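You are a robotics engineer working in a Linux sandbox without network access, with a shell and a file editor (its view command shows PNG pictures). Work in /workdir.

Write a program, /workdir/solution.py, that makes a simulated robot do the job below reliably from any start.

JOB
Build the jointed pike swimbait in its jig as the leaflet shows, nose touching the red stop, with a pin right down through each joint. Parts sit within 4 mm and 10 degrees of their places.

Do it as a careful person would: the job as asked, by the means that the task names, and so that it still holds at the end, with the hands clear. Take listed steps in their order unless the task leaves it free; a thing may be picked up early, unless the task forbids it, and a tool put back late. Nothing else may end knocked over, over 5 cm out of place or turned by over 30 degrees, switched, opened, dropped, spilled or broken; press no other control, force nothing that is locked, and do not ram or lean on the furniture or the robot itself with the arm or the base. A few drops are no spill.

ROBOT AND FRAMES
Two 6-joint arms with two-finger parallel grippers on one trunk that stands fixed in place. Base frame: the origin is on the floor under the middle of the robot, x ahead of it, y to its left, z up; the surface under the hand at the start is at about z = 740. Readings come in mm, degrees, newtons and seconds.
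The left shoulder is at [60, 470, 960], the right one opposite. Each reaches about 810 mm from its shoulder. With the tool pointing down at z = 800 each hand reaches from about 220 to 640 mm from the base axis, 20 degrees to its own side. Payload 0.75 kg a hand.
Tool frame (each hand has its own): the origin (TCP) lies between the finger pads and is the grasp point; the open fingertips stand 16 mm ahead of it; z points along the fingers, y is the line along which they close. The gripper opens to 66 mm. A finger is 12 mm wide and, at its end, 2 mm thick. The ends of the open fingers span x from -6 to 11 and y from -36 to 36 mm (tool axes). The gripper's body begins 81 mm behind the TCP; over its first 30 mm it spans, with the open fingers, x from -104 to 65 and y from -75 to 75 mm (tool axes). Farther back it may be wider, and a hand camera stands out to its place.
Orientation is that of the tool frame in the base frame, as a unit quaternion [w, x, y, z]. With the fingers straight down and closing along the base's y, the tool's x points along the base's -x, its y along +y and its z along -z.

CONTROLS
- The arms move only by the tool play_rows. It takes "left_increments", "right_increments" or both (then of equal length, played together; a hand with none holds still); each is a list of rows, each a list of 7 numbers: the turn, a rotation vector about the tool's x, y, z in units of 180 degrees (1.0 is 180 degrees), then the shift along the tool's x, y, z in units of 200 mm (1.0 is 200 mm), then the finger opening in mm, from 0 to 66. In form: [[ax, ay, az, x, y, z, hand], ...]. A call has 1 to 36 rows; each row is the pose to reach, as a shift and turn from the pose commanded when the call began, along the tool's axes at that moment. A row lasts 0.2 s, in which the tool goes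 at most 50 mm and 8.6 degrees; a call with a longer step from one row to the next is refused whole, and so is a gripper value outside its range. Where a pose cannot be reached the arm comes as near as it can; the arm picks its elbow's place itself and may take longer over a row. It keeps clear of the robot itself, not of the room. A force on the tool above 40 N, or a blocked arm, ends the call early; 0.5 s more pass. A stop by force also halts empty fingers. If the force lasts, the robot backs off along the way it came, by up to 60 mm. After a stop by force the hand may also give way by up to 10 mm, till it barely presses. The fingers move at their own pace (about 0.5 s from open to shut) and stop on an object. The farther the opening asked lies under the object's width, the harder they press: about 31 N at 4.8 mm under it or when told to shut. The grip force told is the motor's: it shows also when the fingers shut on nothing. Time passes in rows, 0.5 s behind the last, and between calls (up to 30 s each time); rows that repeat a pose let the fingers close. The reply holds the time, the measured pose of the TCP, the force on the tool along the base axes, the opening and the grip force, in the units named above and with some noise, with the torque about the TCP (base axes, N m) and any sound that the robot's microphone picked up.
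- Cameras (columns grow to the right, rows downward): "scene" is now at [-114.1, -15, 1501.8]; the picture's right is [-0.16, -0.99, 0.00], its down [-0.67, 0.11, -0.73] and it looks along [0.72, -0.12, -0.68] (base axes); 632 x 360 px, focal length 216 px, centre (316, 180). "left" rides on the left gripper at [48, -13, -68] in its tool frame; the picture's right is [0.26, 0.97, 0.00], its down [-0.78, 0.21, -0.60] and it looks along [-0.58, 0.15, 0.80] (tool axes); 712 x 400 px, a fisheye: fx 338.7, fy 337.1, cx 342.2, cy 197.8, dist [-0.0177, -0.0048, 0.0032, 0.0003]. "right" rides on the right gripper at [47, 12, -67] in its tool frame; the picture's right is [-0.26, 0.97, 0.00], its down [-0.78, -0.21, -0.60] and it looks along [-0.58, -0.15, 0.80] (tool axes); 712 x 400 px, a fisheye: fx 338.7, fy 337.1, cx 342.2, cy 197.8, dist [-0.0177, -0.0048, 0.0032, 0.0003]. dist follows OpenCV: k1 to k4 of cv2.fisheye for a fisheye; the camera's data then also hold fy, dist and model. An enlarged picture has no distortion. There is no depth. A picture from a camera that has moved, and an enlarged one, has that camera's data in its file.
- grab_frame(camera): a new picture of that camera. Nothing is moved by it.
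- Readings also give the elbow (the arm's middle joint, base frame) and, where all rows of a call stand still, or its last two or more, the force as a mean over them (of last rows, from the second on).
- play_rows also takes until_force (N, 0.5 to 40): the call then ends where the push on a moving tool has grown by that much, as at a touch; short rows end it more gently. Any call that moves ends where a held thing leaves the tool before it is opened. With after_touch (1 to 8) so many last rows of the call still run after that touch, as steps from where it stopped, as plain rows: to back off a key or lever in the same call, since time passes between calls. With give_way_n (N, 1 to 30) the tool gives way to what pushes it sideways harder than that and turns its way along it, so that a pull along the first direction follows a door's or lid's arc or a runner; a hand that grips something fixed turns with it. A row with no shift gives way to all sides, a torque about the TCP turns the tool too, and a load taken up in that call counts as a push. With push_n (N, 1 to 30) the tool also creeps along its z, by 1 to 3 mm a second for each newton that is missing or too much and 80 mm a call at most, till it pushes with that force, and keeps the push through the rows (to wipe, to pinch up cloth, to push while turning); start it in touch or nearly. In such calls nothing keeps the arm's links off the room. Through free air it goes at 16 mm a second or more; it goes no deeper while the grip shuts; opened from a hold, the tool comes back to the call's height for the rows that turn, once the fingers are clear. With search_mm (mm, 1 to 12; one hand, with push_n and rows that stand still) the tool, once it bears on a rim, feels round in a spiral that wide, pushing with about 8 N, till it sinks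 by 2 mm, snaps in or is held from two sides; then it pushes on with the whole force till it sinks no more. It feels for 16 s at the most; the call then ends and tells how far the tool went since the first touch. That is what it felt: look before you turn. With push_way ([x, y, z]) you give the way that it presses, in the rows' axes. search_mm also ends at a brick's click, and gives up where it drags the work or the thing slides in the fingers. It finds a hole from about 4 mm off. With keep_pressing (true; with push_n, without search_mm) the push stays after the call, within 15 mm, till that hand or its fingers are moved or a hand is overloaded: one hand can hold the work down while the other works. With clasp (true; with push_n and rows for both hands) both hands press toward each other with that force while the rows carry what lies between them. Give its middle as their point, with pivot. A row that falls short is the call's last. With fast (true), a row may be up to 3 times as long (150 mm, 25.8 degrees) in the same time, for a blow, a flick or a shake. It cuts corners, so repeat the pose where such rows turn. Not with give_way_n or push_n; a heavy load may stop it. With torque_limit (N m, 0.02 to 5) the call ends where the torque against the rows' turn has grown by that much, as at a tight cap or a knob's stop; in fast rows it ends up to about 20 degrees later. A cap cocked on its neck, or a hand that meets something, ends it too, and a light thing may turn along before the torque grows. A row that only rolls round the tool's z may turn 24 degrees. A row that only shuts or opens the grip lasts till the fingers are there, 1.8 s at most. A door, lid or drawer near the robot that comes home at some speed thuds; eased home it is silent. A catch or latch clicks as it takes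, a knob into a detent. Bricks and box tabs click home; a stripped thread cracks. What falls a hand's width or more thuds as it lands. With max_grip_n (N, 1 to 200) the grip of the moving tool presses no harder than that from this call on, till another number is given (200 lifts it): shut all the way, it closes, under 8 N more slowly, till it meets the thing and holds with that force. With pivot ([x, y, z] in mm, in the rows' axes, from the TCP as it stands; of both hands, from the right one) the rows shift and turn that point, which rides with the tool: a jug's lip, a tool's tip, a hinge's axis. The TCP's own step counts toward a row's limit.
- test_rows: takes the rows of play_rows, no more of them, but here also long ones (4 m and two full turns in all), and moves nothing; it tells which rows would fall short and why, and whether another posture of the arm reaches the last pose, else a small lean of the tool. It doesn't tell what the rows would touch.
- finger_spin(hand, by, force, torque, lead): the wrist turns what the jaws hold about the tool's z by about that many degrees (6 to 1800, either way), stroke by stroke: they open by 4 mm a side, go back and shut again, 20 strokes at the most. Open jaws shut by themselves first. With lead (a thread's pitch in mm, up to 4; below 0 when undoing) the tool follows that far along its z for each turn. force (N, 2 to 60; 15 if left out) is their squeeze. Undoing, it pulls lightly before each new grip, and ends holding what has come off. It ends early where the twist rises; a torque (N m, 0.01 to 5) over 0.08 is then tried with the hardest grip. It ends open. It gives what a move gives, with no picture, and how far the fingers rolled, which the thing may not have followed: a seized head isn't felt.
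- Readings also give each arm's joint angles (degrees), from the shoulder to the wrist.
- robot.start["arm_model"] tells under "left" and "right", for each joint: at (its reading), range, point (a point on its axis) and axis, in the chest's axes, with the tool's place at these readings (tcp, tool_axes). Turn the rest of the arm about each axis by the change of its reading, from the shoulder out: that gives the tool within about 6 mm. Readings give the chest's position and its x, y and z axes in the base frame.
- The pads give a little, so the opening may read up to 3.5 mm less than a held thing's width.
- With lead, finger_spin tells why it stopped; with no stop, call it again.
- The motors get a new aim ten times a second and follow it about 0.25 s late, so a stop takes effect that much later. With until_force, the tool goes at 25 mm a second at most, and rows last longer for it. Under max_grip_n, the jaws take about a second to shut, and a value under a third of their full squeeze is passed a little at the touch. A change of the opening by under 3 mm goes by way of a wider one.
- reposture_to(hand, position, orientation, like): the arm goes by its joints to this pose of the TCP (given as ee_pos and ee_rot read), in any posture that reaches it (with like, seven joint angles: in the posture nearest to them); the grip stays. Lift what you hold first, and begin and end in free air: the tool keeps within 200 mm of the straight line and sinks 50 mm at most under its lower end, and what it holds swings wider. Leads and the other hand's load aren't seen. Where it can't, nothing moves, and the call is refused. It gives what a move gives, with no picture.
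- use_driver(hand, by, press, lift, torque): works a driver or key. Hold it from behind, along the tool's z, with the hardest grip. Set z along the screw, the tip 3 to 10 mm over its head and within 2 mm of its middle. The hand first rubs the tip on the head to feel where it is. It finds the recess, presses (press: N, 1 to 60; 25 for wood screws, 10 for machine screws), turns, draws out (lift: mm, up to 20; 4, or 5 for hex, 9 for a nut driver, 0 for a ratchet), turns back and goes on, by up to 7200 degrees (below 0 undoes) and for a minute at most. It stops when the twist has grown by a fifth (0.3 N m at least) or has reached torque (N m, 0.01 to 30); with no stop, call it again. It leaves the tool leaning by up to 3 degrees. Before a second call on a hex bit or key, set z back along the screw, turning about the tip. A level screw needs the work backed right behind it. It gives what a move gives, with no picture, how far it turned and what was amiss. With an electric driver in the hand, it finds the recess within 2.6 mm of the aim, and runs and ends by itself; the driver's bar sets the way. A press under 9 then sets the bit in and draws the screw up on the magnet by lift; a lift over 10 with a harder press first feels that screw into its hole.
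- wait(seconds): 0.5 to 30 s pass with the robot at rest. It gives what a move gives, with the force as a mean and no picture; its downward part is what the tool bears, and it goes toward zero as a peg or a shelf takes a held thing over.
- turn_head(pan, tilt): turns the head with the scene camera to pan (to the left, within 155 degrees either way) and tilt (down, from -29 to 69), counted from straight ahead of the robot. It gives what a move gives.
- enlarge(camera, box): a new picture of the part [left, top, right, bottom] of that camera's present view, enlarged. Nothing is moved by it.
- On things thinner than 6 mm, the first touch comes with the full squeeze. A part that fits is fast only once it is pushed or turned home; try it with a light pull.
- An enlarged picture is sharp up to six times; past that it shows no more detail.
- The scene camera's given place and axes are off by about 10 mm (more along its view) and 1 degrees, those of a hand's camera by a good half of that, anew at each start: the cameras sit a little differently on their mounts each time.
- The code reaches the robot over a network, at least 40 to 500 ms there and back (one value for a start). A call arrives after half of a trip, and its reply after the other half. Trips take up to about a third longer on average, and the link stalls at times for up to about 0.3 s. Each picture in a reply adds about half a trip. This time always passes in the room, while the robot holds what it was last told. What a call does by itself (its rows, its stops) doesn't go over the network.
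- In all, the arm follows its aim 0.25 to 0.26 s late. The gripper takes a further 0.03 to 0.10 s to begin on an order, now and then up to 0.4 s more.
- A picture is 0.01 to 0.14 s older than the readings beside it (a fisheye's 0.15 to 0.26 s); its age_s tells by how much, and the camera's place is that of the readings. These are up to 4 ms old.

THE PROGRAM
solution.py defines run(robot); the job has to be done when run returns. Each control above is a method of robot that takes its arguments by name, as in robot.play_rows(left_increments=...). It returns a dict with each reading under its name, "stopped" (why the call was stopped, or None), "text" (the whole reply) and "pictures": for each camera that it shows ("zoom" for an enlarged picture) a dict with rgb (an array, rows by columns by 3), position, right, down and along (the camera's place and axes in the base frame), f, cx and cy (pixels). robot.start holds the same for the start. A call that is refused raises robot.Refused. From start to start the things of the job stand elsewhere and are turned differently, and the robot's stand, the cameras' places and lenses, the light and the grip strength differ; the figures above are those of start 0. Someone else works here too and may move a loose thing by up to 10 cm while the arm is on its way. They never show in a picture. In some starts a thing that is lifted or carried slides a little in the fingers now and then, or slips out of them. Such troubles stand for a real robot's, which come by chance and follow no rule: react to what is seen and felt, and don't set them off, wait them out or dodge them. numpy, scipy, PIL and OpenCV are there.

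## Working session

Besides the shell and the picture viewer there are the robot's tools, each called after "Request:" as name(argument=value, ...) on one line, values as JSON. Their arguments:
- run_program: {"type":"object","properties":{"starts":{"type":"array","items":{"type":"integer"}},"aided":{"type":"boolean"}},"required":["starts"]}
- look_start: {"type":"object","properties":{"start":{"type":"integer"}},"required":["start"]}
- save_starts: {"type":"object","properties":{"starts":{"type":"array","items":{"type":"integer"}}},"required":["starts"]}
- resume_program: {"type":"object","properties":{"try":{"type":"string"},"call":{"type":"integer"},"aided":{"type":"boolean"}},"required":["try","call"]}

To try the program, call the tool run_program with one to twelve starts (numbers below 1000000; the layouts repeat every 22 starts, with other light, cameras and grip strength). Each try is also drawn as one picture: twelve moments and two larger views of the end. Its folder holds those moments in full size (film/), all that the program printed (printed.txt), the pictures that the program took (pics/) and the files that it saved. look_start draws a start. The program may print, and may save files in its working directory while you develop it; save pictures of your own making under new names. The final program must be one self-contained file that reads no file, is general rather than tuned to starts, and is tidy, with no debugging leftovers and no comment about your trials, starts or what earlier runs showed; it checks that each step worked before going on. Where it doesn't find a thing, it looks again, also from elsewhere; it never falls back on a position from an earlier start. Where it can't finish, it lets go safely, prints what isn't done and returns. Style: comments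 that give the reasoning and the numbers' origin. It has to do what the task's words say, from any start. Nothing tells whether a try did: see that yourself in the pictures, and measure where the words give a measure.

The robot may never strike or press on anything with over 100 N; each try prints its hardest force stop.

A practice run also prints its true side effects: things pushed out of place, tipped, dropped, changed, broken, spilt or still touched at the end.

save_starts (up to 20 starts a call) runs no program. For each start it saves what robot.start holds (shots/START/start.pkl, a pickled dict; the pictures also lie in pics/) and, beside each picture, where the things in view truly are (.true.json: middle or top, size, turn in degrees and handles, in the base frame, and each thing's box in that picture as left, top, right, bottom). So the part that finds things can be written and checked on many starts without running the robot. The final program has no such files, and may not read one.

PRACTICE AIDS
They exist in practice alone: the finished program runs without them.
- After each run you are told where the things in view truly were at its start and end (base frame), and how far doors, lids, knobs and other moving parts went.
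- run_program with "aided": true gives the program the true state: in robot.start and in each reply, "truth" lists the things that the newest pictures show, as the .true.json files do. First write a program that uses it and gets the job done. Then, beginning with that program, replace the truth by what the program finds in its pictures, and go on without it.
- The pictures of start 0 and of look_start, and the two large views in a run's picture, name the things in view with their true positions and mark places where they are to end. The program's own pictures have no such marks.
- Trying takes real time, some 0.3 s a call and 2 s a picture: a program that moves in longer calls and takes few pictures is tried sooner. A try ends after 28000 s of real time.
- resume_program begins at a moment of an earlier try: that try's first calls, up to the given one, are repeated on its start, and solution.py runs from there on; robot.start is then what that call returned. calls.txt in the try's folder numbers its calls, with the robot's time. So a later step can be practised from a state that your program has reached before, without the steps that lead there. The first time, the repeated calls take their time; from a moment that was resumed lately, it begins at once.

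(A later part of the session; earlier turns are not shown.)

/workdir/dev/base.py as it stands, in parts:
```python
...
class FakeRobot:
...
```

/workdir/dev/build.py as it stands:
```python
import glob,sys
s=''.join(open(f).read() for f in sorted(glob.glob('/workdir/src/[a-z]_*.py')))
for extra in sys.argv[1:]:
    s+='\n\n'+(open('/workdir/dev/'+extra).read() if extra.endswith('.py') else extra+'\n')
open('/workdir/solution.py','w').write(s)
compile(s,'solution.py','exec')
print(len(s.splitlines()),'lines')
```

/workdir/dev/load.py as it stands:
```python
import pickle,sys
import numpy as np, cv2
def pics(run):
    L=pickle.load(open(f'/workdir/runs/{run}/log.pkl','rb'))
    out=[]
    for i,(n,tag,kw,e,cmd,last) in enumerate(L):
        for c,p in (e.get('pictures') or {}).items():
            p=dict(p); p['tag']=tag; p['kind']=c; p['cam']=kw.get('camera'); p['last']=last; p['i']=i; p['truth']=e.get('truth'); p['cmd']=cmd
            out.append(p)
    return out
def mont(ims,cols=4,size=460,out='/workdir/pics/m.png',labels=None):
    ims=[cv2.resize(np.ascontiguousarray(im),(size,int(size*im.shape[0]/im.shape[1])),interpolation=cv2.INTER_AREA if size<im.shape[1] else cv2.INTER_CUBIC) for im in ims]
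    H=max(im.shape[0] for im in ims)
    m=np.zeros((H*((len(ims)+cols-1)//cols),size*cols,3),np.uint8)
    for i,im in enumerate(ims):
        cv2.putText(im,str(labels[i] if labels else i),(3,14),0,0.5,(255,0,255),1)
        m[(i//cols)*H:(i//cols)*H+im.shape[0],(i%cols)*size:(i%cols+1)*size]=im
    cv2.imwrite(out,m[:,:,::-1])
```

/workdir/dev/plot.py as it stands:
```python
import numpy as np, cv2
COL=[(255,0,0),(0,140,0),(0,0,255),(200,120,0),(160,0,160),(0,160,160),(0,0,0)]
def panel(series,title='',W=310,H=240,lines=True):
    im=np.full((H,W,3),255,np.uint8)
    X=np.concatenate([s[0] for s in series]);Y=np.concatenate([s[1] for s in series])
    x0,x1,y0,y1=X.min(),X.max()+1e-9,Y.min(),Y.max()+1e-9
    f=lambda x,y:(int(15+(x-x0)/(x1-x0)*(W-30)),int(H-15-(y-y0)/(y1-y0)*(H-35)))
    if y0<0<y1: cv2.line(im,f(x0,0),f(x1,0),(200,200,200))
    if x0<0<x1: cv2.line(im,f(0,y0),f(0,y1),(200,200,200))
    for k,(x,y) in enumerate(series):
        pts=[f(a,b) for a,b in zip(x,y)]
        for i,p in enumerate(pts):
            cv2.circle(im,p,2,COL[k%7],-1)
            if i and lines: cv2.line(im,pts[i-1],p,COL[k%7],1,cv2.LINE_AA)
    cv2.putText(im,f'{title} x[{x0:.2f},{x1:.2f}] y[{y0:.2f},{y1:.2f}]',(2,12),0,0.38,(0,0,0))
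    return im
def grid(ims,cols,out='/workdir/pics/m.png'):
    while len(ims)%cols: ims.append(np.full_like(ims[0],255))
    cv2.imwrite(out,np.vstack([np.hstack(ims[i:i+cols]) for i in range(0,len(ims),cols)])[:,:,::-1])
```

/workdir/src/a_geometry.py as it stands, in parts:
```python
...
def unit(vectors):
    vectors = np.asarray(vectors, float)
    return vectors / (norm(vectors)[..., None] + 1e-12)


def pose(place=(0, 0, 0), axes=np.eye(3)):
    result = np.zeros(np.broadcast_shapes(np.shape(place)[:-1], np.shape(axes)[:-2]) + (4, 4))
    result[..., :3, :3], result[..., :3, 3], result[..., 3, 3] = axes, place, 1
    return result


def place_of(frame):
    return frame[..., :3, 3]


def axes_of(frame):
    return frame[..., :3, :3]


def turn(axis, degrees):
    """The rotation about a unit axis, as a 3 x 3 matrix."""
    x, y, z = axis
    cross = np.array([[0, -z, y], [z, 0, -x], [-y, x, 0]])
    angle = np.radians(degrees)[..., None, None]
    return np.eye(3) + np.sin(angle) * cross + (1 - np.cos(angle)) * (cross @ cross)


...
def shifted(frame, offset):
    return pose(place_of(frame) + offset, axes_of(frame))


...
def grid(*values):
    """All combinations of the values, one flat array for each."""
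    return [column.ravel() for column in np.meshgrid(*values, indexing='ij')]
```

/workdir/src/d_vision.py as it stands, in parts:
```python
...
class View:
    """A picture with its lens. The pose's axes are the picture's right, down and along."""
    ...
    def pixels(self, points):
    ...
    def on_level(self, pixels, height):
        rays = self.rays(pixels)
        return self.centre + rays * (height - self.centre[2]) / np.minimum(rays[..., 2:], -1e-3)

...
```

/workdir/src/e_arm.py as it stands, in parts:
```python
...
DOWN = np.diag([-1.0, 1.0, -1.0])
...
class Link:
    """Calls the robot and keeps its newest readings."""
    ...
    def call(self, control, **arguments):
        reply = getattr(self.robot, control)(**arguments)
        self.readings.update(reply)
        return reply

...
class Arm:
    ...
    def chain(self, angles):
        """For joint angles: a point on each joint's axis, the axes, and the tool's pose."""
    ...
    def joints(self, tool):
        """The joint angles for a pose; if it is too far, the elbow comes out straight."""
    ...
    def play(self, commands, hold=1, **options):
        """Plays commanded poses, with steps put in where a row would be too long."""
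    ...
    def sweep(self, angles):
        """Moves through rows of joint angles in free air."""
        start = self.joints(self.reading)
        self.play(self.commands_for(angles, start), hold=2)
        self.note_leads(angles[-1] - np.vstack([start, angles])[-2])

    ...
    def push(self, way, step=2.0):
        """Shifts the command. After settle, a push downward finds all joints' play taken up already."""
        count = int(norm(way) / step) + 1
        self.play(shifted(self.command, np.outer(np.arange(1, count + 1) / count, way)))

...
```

```bash
cd /workdir && cat runs/013_start0/printed.txt
```

```text
right A 10 0.7/-8.5 1.1/-2.7 1.3/-0.2 1.5/3.8 1.0/2.6 0.3/0.7 1.3/0.3 1.3/0.4 1.3/2.9 1.3/3.0 rot 1.2
right A 10 2.0/0.3 2.5/0.3 1.6/-6.5 3.6/-5.8 1.4/0.7 2.0/2.7 2.1/3.0 1.8/1.6 1.3/0.1 1.3/-1.4 rot 0.9
right A 10 2.4/-4.5 2.7/-4.8 1.3/0.6 0.9/2.4 0.8/2.4 1.3/2.8 1.2/1.9 0.8/0.7 0.5/-1.4 1.5/-2.2 rot 0.5
right A 10 1.7/-5.3 0.5/-5.6 0.7/-5.3 1.0/-2.8 1.0/0.5 0.5/0.7 0.8/2.2 1.1/3.4 1.5/3.2 1.4/2.0 rot 0.8
right A 10 5.3/-3.9 1.6/3.4 0.9/7.7 2.8/8.7 1.7/4.4 1.8/1.8 1.9/0.1 0.4/-0.1 0.5/-0.6 1.5/-0.3 rot 2.3
right B 10 2.5/-9.2 0.2/-3.9 1.0/-1.1 1.3/1.1 2.3/1.9 0.2/1.7 1.1/2.3 1.4/1.6 0.9/-1.4 1.2/-1.8 rot 0.4
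right B 10 4.2/-5.3 2.6/2.5 0.3/2.3 0.4/1.9 0.6/1.6 0.9/0.7 1.6/1.9 1.0/-0.1 0.7/-1.0 0.5/-1.7 rot 0.8
right B 10 2.0/-5.0 2.7/-5.5 1.2/-3.1 0.9/-2.6 0.8/0.5 0.9/0.8 1.7/3.2 1.2/1.5 1.2/1.1 1.4/1.5 rot 1.1
right B 10 1.3/-2.9 1.6/-5.2 1.6/-4.3 1.4/-1.7 1.4/0.3 0.2/1.5 2.1/3.1 1.6/2.2 0.4/0.6 0.2/0.6 rot 0.7
right B 6 2.3/-2.4 0.3/-1.3 0.7/-1.6 2.3/-1.2 2.0/1.1 0.3/1.2 rot 0.6
right C 10 2.4/-8.0 1.3/-4.2 2.1/-2.5 1.2/-0.7 0.9/0.7 1.1/1.0 1.1/2.0 1.3/2.8 1.2/2.7 1.8/0.8 rot 0.4
right C 10 2.7/-2.6 1.9/-2.7 1.4/-1.7 1.6/-0.6 0.5/-0.1 0.5/-0.0 0.4/-0.0 0.6/0.1 1.3/-1.4 1.6/0.6 rot 0.2
right C 10 2.1/-5.1 1.4/-2.2 1.2/-0.3 0.3/-0.0 1.1/0.6 0.4/1.1 0.4/1.1 0.7/-0.1 0.9/0.4 0.6/1.1 rot 0.4
right C 9 2.4/-2.2 2.2/-1.1 0.6/0.1 1.2/-0.7 0.8/0.3 0.7/0.6 0.6/0.6 0.6/-0.6 0.0/-0.5 rot 1.2
right C 8 1.7/-3.5 0.4/-2.0 0.4/-1.6 0.9/-1.7 0.4/0.1 0.7/-0.2 0.8/0.3 0.2/0.2 rot 1.1
left A 5 4.3/-14.8 1.3/-3.8 1.3/-3.3 1.2/-1.7 0.2/-0.0 rot 1.0
left A 10 1.7/-3.0 2.3/-1.2 1.1/0.5 1.2/1.4 1.5/2.6 1.5/1.5 0.6/1.0 0.7/0.5 0.7/0.4 0.7/0.4 rot 0.4
left A 10 0.5/-2.6 1.5/-2.9 0.6/-0.0 0.5/0.8 1.0/1.5 2.4/1.5 2.4/-0.0 1.3/-2.6 0.1/-1.7 1.1/-1.9 rot 0.2
left A 10 2.6/-3.5 3.3/-2.4 0.9/1.2 1.4/5.0 3.9/5.2 1.4/-0.9 1.2/-2.3 2.1/-2.6 1.8/1.0 1.8/1.5 rot 0.3
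left A 10 2.9/-0.9 3.0/-0.6 1.3/-0.5 1.6/-0.5 1.2/-1.4 0.2/-2.5 0.8/-3.1 2.0/-3.3 2.6/-1.8 1.1/2.4 rot 0.5
left B 10 5.6/-14.4 0.9/-2.0 1.4/1.2 3.3/1.3 0.2/-1.8 0.4/-1.3 2.2/-1.6 0.7/0.9 0.3/2.1 0.8/2.1 rot 0.7
left B 10 6.9/-0.5 1.0/-5.7 1.5/-5.1 2.4/-4.2 1.2/-0.2 1.7/3.1 1.7/3.1 2.0/3.1 1.4/-1.8 2.4/-1.9 rot 0.2
left B 9 2.5/-0.4 0.6/-0.4 0.5/-0.2 2.1/-0.9 1.2/-3.4 1.8/-2.9 1.5/-2.0 0.3/0.6 0.2/0.7 rot 0.1
left B 10 3.9/-2.3 1.0/-0.5 1.0/0.3 0.6/0.5 0.7/0.6 0.9/0.7 1.6/1.4 1.0/1.1 1.0/-0.7 2.6/-1.9 rot 0.3
left B 10 1.1/-1.0 1.1/-1.2 1.7/-1.5 1.7/-1.3 0.6/-1.0 1.2/0.3 1.9/1.0 1.8/1.0 0.4/0.9 0.8/0.5 rot 0.2
left C 6 2.3/-11.9 1.3/-4.9 2.3/1.2 1.5/1.2 0.3/1.0 0.3/0.9 rot 0.3
left C 10 3.1/-2.1 1.5/-2.1 1.4/-1.1 0.8/-0.8 1.7/-0.9 0.7/-0.5 1.1/0.2 1.5/0.8 0.4/0.3 0.5/0.2 rot 0.6
left C 10 2.2/-2.6 1.5/-1.7 1.0/-0.6 0.5/-0.4 2.3/-0.7 0.8/-0.4 3.7/-0.0 1.5/-0.5 1.1/-0.4 0.9/-0.2 rot 0.7
left C 10 1.3/-2.8 1.1/-2.7 1.3/-1.3 1.1/1.9 0.7/1.9 0.4/1.7 1.8/2.0 1.4/1.7 0.5/-0.4 2.4/-1.1 rot 1.1
left C 6 2.8/-3.5 2.0/-2.6 1.4/-1.7 0.7/-0.9 0.6/-1.0 0.2/-0.9 rot 0.8
```

```bash
cd /workdir && cat > dev/x5.py <<'E'
import pickle
np.set_printoptions(precision=2, suppress=True, linewidth=200)
def run(robot):
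    link=Link(robot); L,R=Arm(link,'left'),Arm(link,'right')
    def go(a,T):
        q0,q1=a.joints(a.reading),a.joints(T); a.sweep(q0+np.linspace(0,1,16)[1:,None]*(q1-q0))
    a=R; T=pose([485,60,880],turn(Z,50)@turn(Y,-45)@DOWN)
    go(L,pose([380,520,1000],DOWN)); go(a,shifted(T,30*Z)); a.push(-30*Z)
    D=[]
    def log(tag):
        r=link.readings
        D.append((tag,a.command,a.reading,np.array(r['right_joint angles']),r['right_wrist_force'],r['time']))
    def step(tag,C):
        a.play([C@pose(axes=turn(Z,k)) for k in (0.7,-0.7,0.7,-0.7,0.7,0)],hold=0); log(tag)
    out=unit((place_of(T)-a.shoulder)*[1,1,0]); side=np.cross(Z,out)
    for tag,way in (('side',side),('out',out)):
        for d,n in ((0.5,16),(-0.5,20)):
            for k in range(n): step(tag,shifted(a.command,d*way))
    q=a.joints(a.command)
    for d,n in ((0.1,12),(-0.1,14)):
        for k in range(n):
            q[4]+=d; step('q5',a.chain(q)[2])
    for d,n in ((0.1,12),(-0.1,14)):
        for k in range(n):
            q[4]+=d; C=a.chain(q)[2]; x,y,z,w=Rotation.from_matrix(axes_of(C)).as_quat()
            r=link.call('reposture_to',hand='right',position=place_of(C).tolist(),orientation=[w,x,y,z],like=np.insert(q*[-1,1,1,-1,1,-1]*[-1,1,1,-1,1,-1],2,0).tolist())
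            a.command=C; log('rep')
            if k==0: print(r['text'],q)
    pickle.dump(D,open('data.pkl','wb'))
E
python3 dev/build.py x5.py; python3 - <<'E'
exec(open('/workdir/dev/base.py').read())
r=FakeRobot()
for s in ('left','right'):
    a=Arm(Link(r),s); print(a.joints(a.reading), r.start[s+'_joint angles'])
D=pickle.load(open('runs/012_start0/data.pkl','rb')); print(a.joints(D[0][2]),D[0][3])
E
```

```text
952 lines
[-50.43   9.11  78.42   0.04  93.77 -50.31] [50.4, 9.1, 0.0, 78.4, 0.0, 93.8, 50.2]
[52.6  20.   73.3   0.01 88.01 52.37] [52.6, 19.9, 0.0, 73.4, 0.0, 87.9, 52.3]
[51.68 46.14 63.35 -2.93 25.16  2.96] [51.7 46.2  0.  63.3 -3.1 25.3  3.1]
```

Request:
run_program(starts=[0], aided=true)

```text
start 0: the program ran to its end; ended at 228 s after 127 calls; force stops 0; side effects: none; picture: runs/014_start0/film.png
truly, at the start (base frame, mm): pike head middle [379.0, 300.0, 761.0], turned -109.0 degrees; pike chest segment middle [467.0, 223.0, 773.0], turned -5.0 degrees; pike belly segment middle [389.0, 1.0, 762.0], turned -178.0 degrees; pike tail segment middle [585.0, 369.0, 772.0], turned 75.0 degrees; hinge pin middle [559.0, -139.0, 772.0], turned -90.0 degrees; hinge pin middle [559.0, -209.0, 772.0], turned -90.0 degrees; tail fin middle [600.0, 72.0, 774.0], turned -90.0 degrees; dorsal fin middle [600.0, -22.0, 779.0], turned -90.0 degrees; swimbait jig middle [485.0, 47.0, 771.0], turned -90.0 degrees; swimbait board middle [530.0, 50.0, 756.0], turned -90.0 degrees; black lead middle [521.0, -415.0, 742.0]
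truly, at the end (base frame, mm): pike head middle [379.0, 300.0, 761.0], turned -109.0 degrees; pike chest segment middle [467.0, 223.0, 773.0], turned -5.0 degrees; pike belly segment middle [389.0, 1.0, 762.0], turned -178.0 degrees; pike tail segment middle [585.0, 369.0, 772.0], turned 75.0 degrees; hinge pin middle [559.0, -209.0, 772.0], turned -90.0 degrees; tail fin middle [600.0, 72.0, 774.0], turned -90.0 degrees; dorsal fin middle [600.0, -22.0, 779.0], turned -90.0 degrees; swimbait jig middle [485.0, 47.0, 771.0], turned -90.0 degrees; swimbait board middle [530.0, 50.0, 756.0], turned -90.0 degrees; swimbait leaflet middle [762.0, 103.0, 873.0], turned -90.0 degrees; yellow lead middle [520.0, 515.0, 742.0]; black lead middle [521.0, 600.0, 742.0]
time: 204.6
left_ee_pos: [374.2, 519.5, 1002.2]
left_ee_rot: [0.008, 0.002, 1.0, -0.008]
left_wrist_force: [-0.4, 0.0, 0.5]
left_torque: [-0.01, 0.04, 0.02]
left_width: 66.2
left_grasp_force: 0.1
left_joint angles: [-9.6, -7.1, 0.0, 109.3, 1.1, 77.1, -10.1]
left_elbow: [79.9, 473.2, 1266.0]
right_ee_pos: [486.3, 54.9, 868.8]
right_ee_rot: [0.344, -0.392, 0.839, 0.157]
right_wrist_force: [-0.4, 2.0, 0.7]
right_torque: [-0.08, 0.04, 0.0]
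right_width: 66.2
right_grasp_force: 0.0
right_joint angles: [51.3, 46.4, 0.0, 65.5, -2.9, 23.8, 3.3]
right_elbow: [221.5, -265.9, 1125.2]
chest position: [0.1, 0.1, 959.9]
chest axes: [[1.0, 0.0, 0.0], [0.0, 1.0, 0.0], [0.0, 0.0, 1.0]]
head pan, tilt: [-9.2, 42.8] [51.23 45.82 64.92 -2.75 23.88  2.93]
time: 215.9
left_ee_pos: [374.3, 519.5, 1002.2]
left_ee_rot: [0.009, 0.002, 1.0, -0.008]
left_wrist_force: [-0.3, 0.1, -0.4]
left_torque: [-0.02, -0.02, 0.06]
left_width: 66.2
left_grasp_force: 0.0
left_joint angles: [-9.6, -7.1, 0.0, 109.3, 1.1, 77.1, -10.1]
left_elbow: [79.9, 473.2, 1266.0]
right_ee_pos: [485.0, 52.1, 862.7]
right_ee_rot: [0.334, -0.396, 0.842, 0.15]
right_wrist_force: [-0.1, 1.2, 0.9]
right_torque: [-0.09, 0.09, -0.03]
right_width: 66.2
right_grasp_force: 0.1
right_joint angles: [51.3, 46.7, 0.0, 65.5, -3.2, 24.8, 3.3]
right_elbow: [223.0, -268.0, 1123.8]
chest position: [0.1, 0.1, 959.9]
chest axes: [[1.0, 0.0, 0.0], [0.0, 1.0, 0.0], [0.0, 0.0, 1.0]]
head pan, tilt: [-9.2, 42.8] [51.23 45.82 64.92 -2.75 24.88  2.93]
```

```bash
cd /workdir && python3 - <<'E'
exec(open('/workdir/dev/base.py').read())
a=Arm(Link(FakeRobot()),'right')
D=pickle.load(open('runs/014_start0/data.pkl','rb'))
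ims=[]
for tag in ('side','out','q5','rep'):
    d=[x for x in D if x[0]==tag]
    C=np.array([x[1] for x in d]); R=np.array([x[2] for x in d])
    qc=a.joints(C); qr=a.joints(R); qj=np.array([np.delete(x[3],2) for x in d])*[1,1,1,1,1,1]
    n=np.arange(len(d)); print(tag,np.diff([x[5] for x in d]).mean())
    out=unit((place_of(C[0])-a.shoulder)*[1,1,0]); B=np.array([out,np.cross(Z,out),Z])
    pr=(place_of(R)-place_of(R[0]))@B.T; pc=(place_of(C)-place_of(C[0]))@B.T
    ims.append(plot.panel([(n,pr[:,i]) for i in range(3)]+[(n,pc.sum(1))],tag+' out side z cmd',W=400,H=260))
    for j in (0,1,2,4):
        ims.append(plot.panel([(n,qr[:,j]-qc[0,j]),(n,qc[:,j]-qc[0,j]),(n,(qj[:,j]-qj[0,j])+qr[0,j]-qc[0,j])],f'q{j+1}',W=400,H=260))
plot.grid(ims,5)
E
```

```text
side 1.9428571428571428
out 1.9657142857142855
q5 1.94
rep 0.9439999999999997
```

View /workdir/pics/m.png

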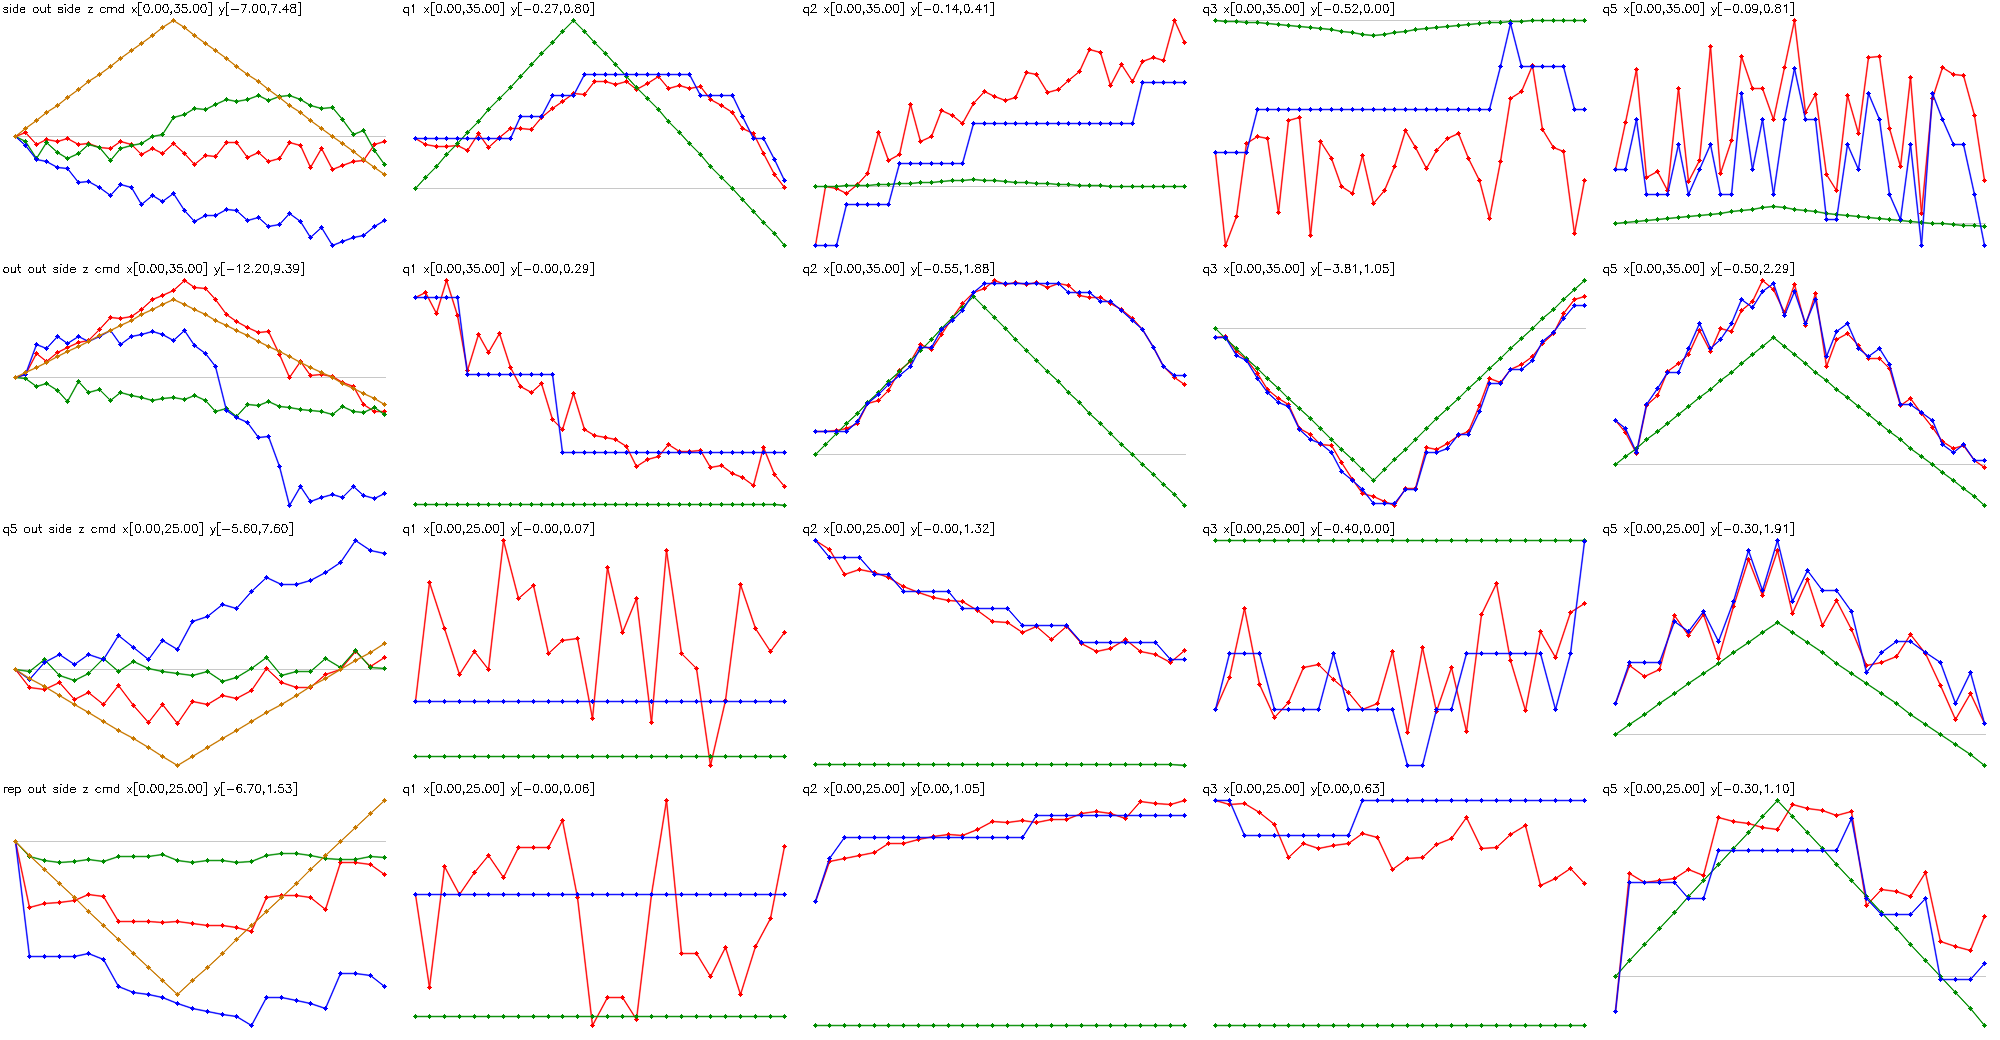

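```bash
cd /workdir
python3 - <<'E'
exec(open('/workdir/dev/base.py').read())
P=pics('005_start0')
print([(i,p['kind'],p['cam'],p['rgb'].shape[:2]) for i,p in enumerate(P) if p['kind']!='zoom' or p['cam']=='scene'][:40])
idx=[0,4,9,13,18,24,31,35,40,46,49,50]
mont([P[i]['rgb'] for i in idx],4,440,labels=idx)
import json
for s in range(20):
    th={}
    for c in ['scene','left','right']:
        for t in json.load(open(f'shots/{s}/pics/000_{c}.true.json'))['things']: th[t['name']]=t
    print(s,' | '.join('%s %d,%d,%d y%d t%s'%(k.split()[1],*t['centre'],t.get('yaw',0),t.get('tilt','')) for k,t in sorted(th.items()) if k.startswith('pike')), '| leaf',th.get('swimbait leaflet',{}).get('centre'),th.get('swimbait leaflet',{}).get('size'))
print(th['pike head'], th.get('swimbait leaflet'))
E
```

```text
[(31, 'left', 'left', (400, 712)), (33, 'left', 'left', (400, 712)), (34, 'left', 'left', (400, 712)), (36, 'left', 'left', (400, 712)), (37, 'left', 'left', (400, 712)), (39, 'left', 'left', (400, 712)), (40, 'left', 'left', (400, 712)), (42, 'left', 'left', (400, 712)), (43, 'left', 'left', (400, 712)), (45, 'left', 'left', (400, 712)), (51, 'right', 'right', (400, 712)), (55, 'right', 'right', (400, 712)), (59, 'right', 'right', (400, 712)), (63, 'right', 'right', (400, 712))]
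0 belly 389,1,762 y-178 t0 | chest 467,223,773 y-5 t0 | head 379,300,761 y-109 t0 | tail 585,369,772 y75 t0 | leaf None None
1 belly 442,-223,773 y150 t0 | chest 609,330,773 y-9 t0 | head 455,333,772 y-76 t0 | tail 519,341,772 y-115 t0 | leaf None None
2 belly 382,155,765 y-25 t17 | chest 607,276,773 y-134 t0 | head 588,174,772 y177 t0 | tail 526,433,751 y34 t90 | leaf None None
3 belly 440,-220,773 y14 t0 | chest 484,357,773 y95 t0 | head 402,339,771 y150 t18 | tail 447,267,772 y-49 t0 | leaf None None
4 belly 373,193,762 y-39 t0 | chest 562,203,773 y66 t0 | head 387,75,765 y-167 t8 | tail 500,429,772 y-30 t0 | leaf None None
5 belly 625,-256,773 y-64 t0 | chest 575,177,773 y-109 t0 | head 530,284,772 y-102 t0 | tail 476,426,761 y-83 t0 | leaf None None
6 belly 550,-278,773 y-83 t0 | chest 556,302,773 y-5 t0 | head 369,293,752 y55 t92 | tail 395,129,761 y99 t0 | leaf None None
7 belly 629,-263,773 y-1 t0 | chest 624,370,773 y-8 t0 | head 446,310,772 y139 t0 | tail 382,202,763 y11 t7 | leaf None None
8 belly 385,-34,766 y5 t21 | chest 478,366,766 y-71 t17 | head 385,85,761 y-127 t0 | tail 625,121,772 y125 t0 | leaf None None
9 belly 595,-254,773 y10 t0 | chest 606,225,773 y-43 t0 | head 329,71,752 y127 t90 | tail 616,305,772 y-118 t0 | leaf None None
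10 belly 441,-239,773 y-97 t0 | chest 488,433,754 y23 t90 | head 556,422,761 y30 t0 | tail 414,298,772 y-161 t0 | leaf None None
11 belly 374,-109,762 y102 t0 | chest 390,219,762 y-96 t0 | head 542,358,772 y-123 t0 | tail 445,352,772 y-168 t0 | leaf None None
12 belly 458,-197,773 y14 t0 | chest 387,66,762 y-85 t0 | head 374,257,762 y27 t16 | tail 619,375,772 y-97 t0 | leaf None None
13 belly 377,-9,762 y105 t0 | chest 593,187,773 y-168 t0 | head 388,190,761 y-95 t0 | tail 526,362,772 y47 t0 | leaf None None
14 belly 462,-167,773 y-158 t0 | chest 609,249,773 y28 t0 | head 563,397,772 y90 t0 | tail 382,182,761 y31 t0 | leaf None None
15 belly 385,31,762 y-169 t0 | chest 522,270,773 y71 t0 | head 642,346,772 y132 t0 | tail 372,176,761 y-134 t0 | leaf None None
16 belly 372,95,762 y-109 t0 | chest 572,289,773 y-9 t0 | head 407,291,772 y54 t0 | tail 607,371,772 y-136 t0 | leaf None None
17 belly 368,-11,762 y29 t0 | chest 633,348,773 y-179 t0 | head 615,177,772 y123 t0 | tail 461,240,772 y-57 t0 | leaf None None
18 belly 364,84,753 y-108 t90 | chest 538,409,762 y165 t0 | head 370,156,752 y-80 t90 | tail 417,341,772 y-68 t0 | leaf None None
19 belly 380,-3,762 y-105 t0 | chest 471,361,773 y-125 t0 | head 587,369,772 y106 t0 | tail 389,97,761 y151 t0 | leaf None None
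{'name': 'pike head', 'centre': [587.0, 369.0, 772.0], 'size': [74.0, 27.0, 42.0], 'yaw': 106.0, 'tilt': 0, 'foot_top_z': [751.0, 793.0]} None
```

View /workdir/pics/m.png

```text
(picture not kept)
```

```bash
cd /workdir && python3 - <<'E'
exec(open('/workdir/dev/base.py').read())
r=FakeRobot(0); v=View(r.start['pictures']['scene'])
for h in (740,790,833): print(h, v.on_level([[83,315],[447,253]],h))
print(r.start.keys()); print(r.start['arm_model']['left'])
import glob,json
for f in sorted(glob.glob('shots/*/pics/*.true.json')):
    for t in json.load(open(f))['things']:
        if 'leaflet' in t['name']: print(f,t['centre'],t['size'],t.get('yaw'),t.get('tilt'),t.get('foot_top_z'))
ims=[FakeRobot(s).start['pictures']['scene']['rgb'] for s in (1,4,7,8,9,18)]
mont(ims,3,632)
E
cat > dev/log.py <<'E'
import pickle, time as _time
np.set_printoptions(precision=1, suppress=True, linewidth=200)
LOG=[]
_picture=Link.picture
def picture(self,camera,box=None):
    p=_picture(self,camera,box)
    LOG.append(dict(p,cam=camera,box=box,truth=self.readings.get('truth'),last={k:v for k,v in self.readings.items() if k not in('pictures','truth','arm_model','text')}))
    return p
Link.picture=picture
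def dump(): pickle.dump(LOG,open('log.pkl','wb'))
E
cat > dev/x6.py <<'E'
def run(robot):
    link=Link(robot); L,R=Arm(link,'left'),Arm(link,'right')
    def go(a,T):
        q0,q1=a.joints(a.reading),a.joints(T); a.sweep(q0+np.linspace(0,1,12)[1:,None]*(q1-q0))
    for a in (L,R): go(a,pose([330,560*a.outward,1020],DOWN))
    link.call('turn_head',pan=6,tilt=50)
    v=View(link.picture('scene')); truth=link.readings['truth']
    link.picture('scene',[int(n) for n in (316-115,180-65,316+115,180+65)])
    for t in truth:
        if t['name'].startswith('pike'):
            u=v.pixels(np.array(t['centre'],float)); link.picture('scene',[int(u[0]-30),int(u[1]-30),int(u[0]+30),int(u[1]+30)])
    u=v.pixels(np.array([540,20,770.])); link.picture('scene',[int(u[0]-53),int(u[1]-30),int(u[0]+53),int(u[1]+30)])
    dump()
E
python3 dev/build.py log.py x6.py
```

```text
740 [[ 202.94  662.34  740.  ]
 [ 212.87 -572.96  740.  ]]
790 [[ 182.13  617.89  790.  ]
 [ 191.41 -536.34  790.  ]]
833 [[ 164.23  579.65  833.  ]
 [ 172.95 -504.85  833.  ]]
dict_keys(['stopped', 'text', 'time', 'left_ee_pos', 'left_ee_rot', 'left_wrist_force', 'left_torque', 'left_width', 'left_grasp_force', 'left_joint angles', 'left_elbow', 'right_ee_pos', 'right_ee_rot', 'right_wrist_force', 'right_torque', 'right_width', 'right_grasp_force', 'right_joint angles', 'right_elbow', 'chest position', 'chest axes', 'head pan, tilt', 'pictures', 'arm_model'])
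{'at': [50.4, 9.11, 0.0, 78.44, 0.0, 93.76, 50.22], 'range': [[-175.0, 175.0], [-104.0, 70.0], [0.0, 0.0], [2.0, 178.0], [-175.0, 175.0], [-105.0, 126.0], [-175.0, 175.0]], 'point': [[60.0, 470.0, -48.0], [60.0, 470.0, 0.0], [60.0, 470.0, 0.0], [127.8, 388.1, 286.8], [255.2, 234.1, 295.3], [318.8, 157.2, 299.6], [317.3, 159.0, 194.9]], 'axis': [[0.0, 0.0, -1.0], [0.7705, 0.6375, 0.0], [0.0, 0.0, 0.0], [0.7705, 0.6375, 0.0], [-0.6369, 0.7698, -0.0427], [0.7705, 0.6375, 0.0001], [0.0146, -0.0177, 0.9997]], 'slides': [False, False, False, False, False, False, False], 'tcp': [316.0, 160.7, 99.9], 'tool_axes': [[-0.9999, 0.0021, 0.0138], [0.0024, 0.9998, 0.0177], [-0.0138, 0.0177, -0.9997]]}
948 lines
```

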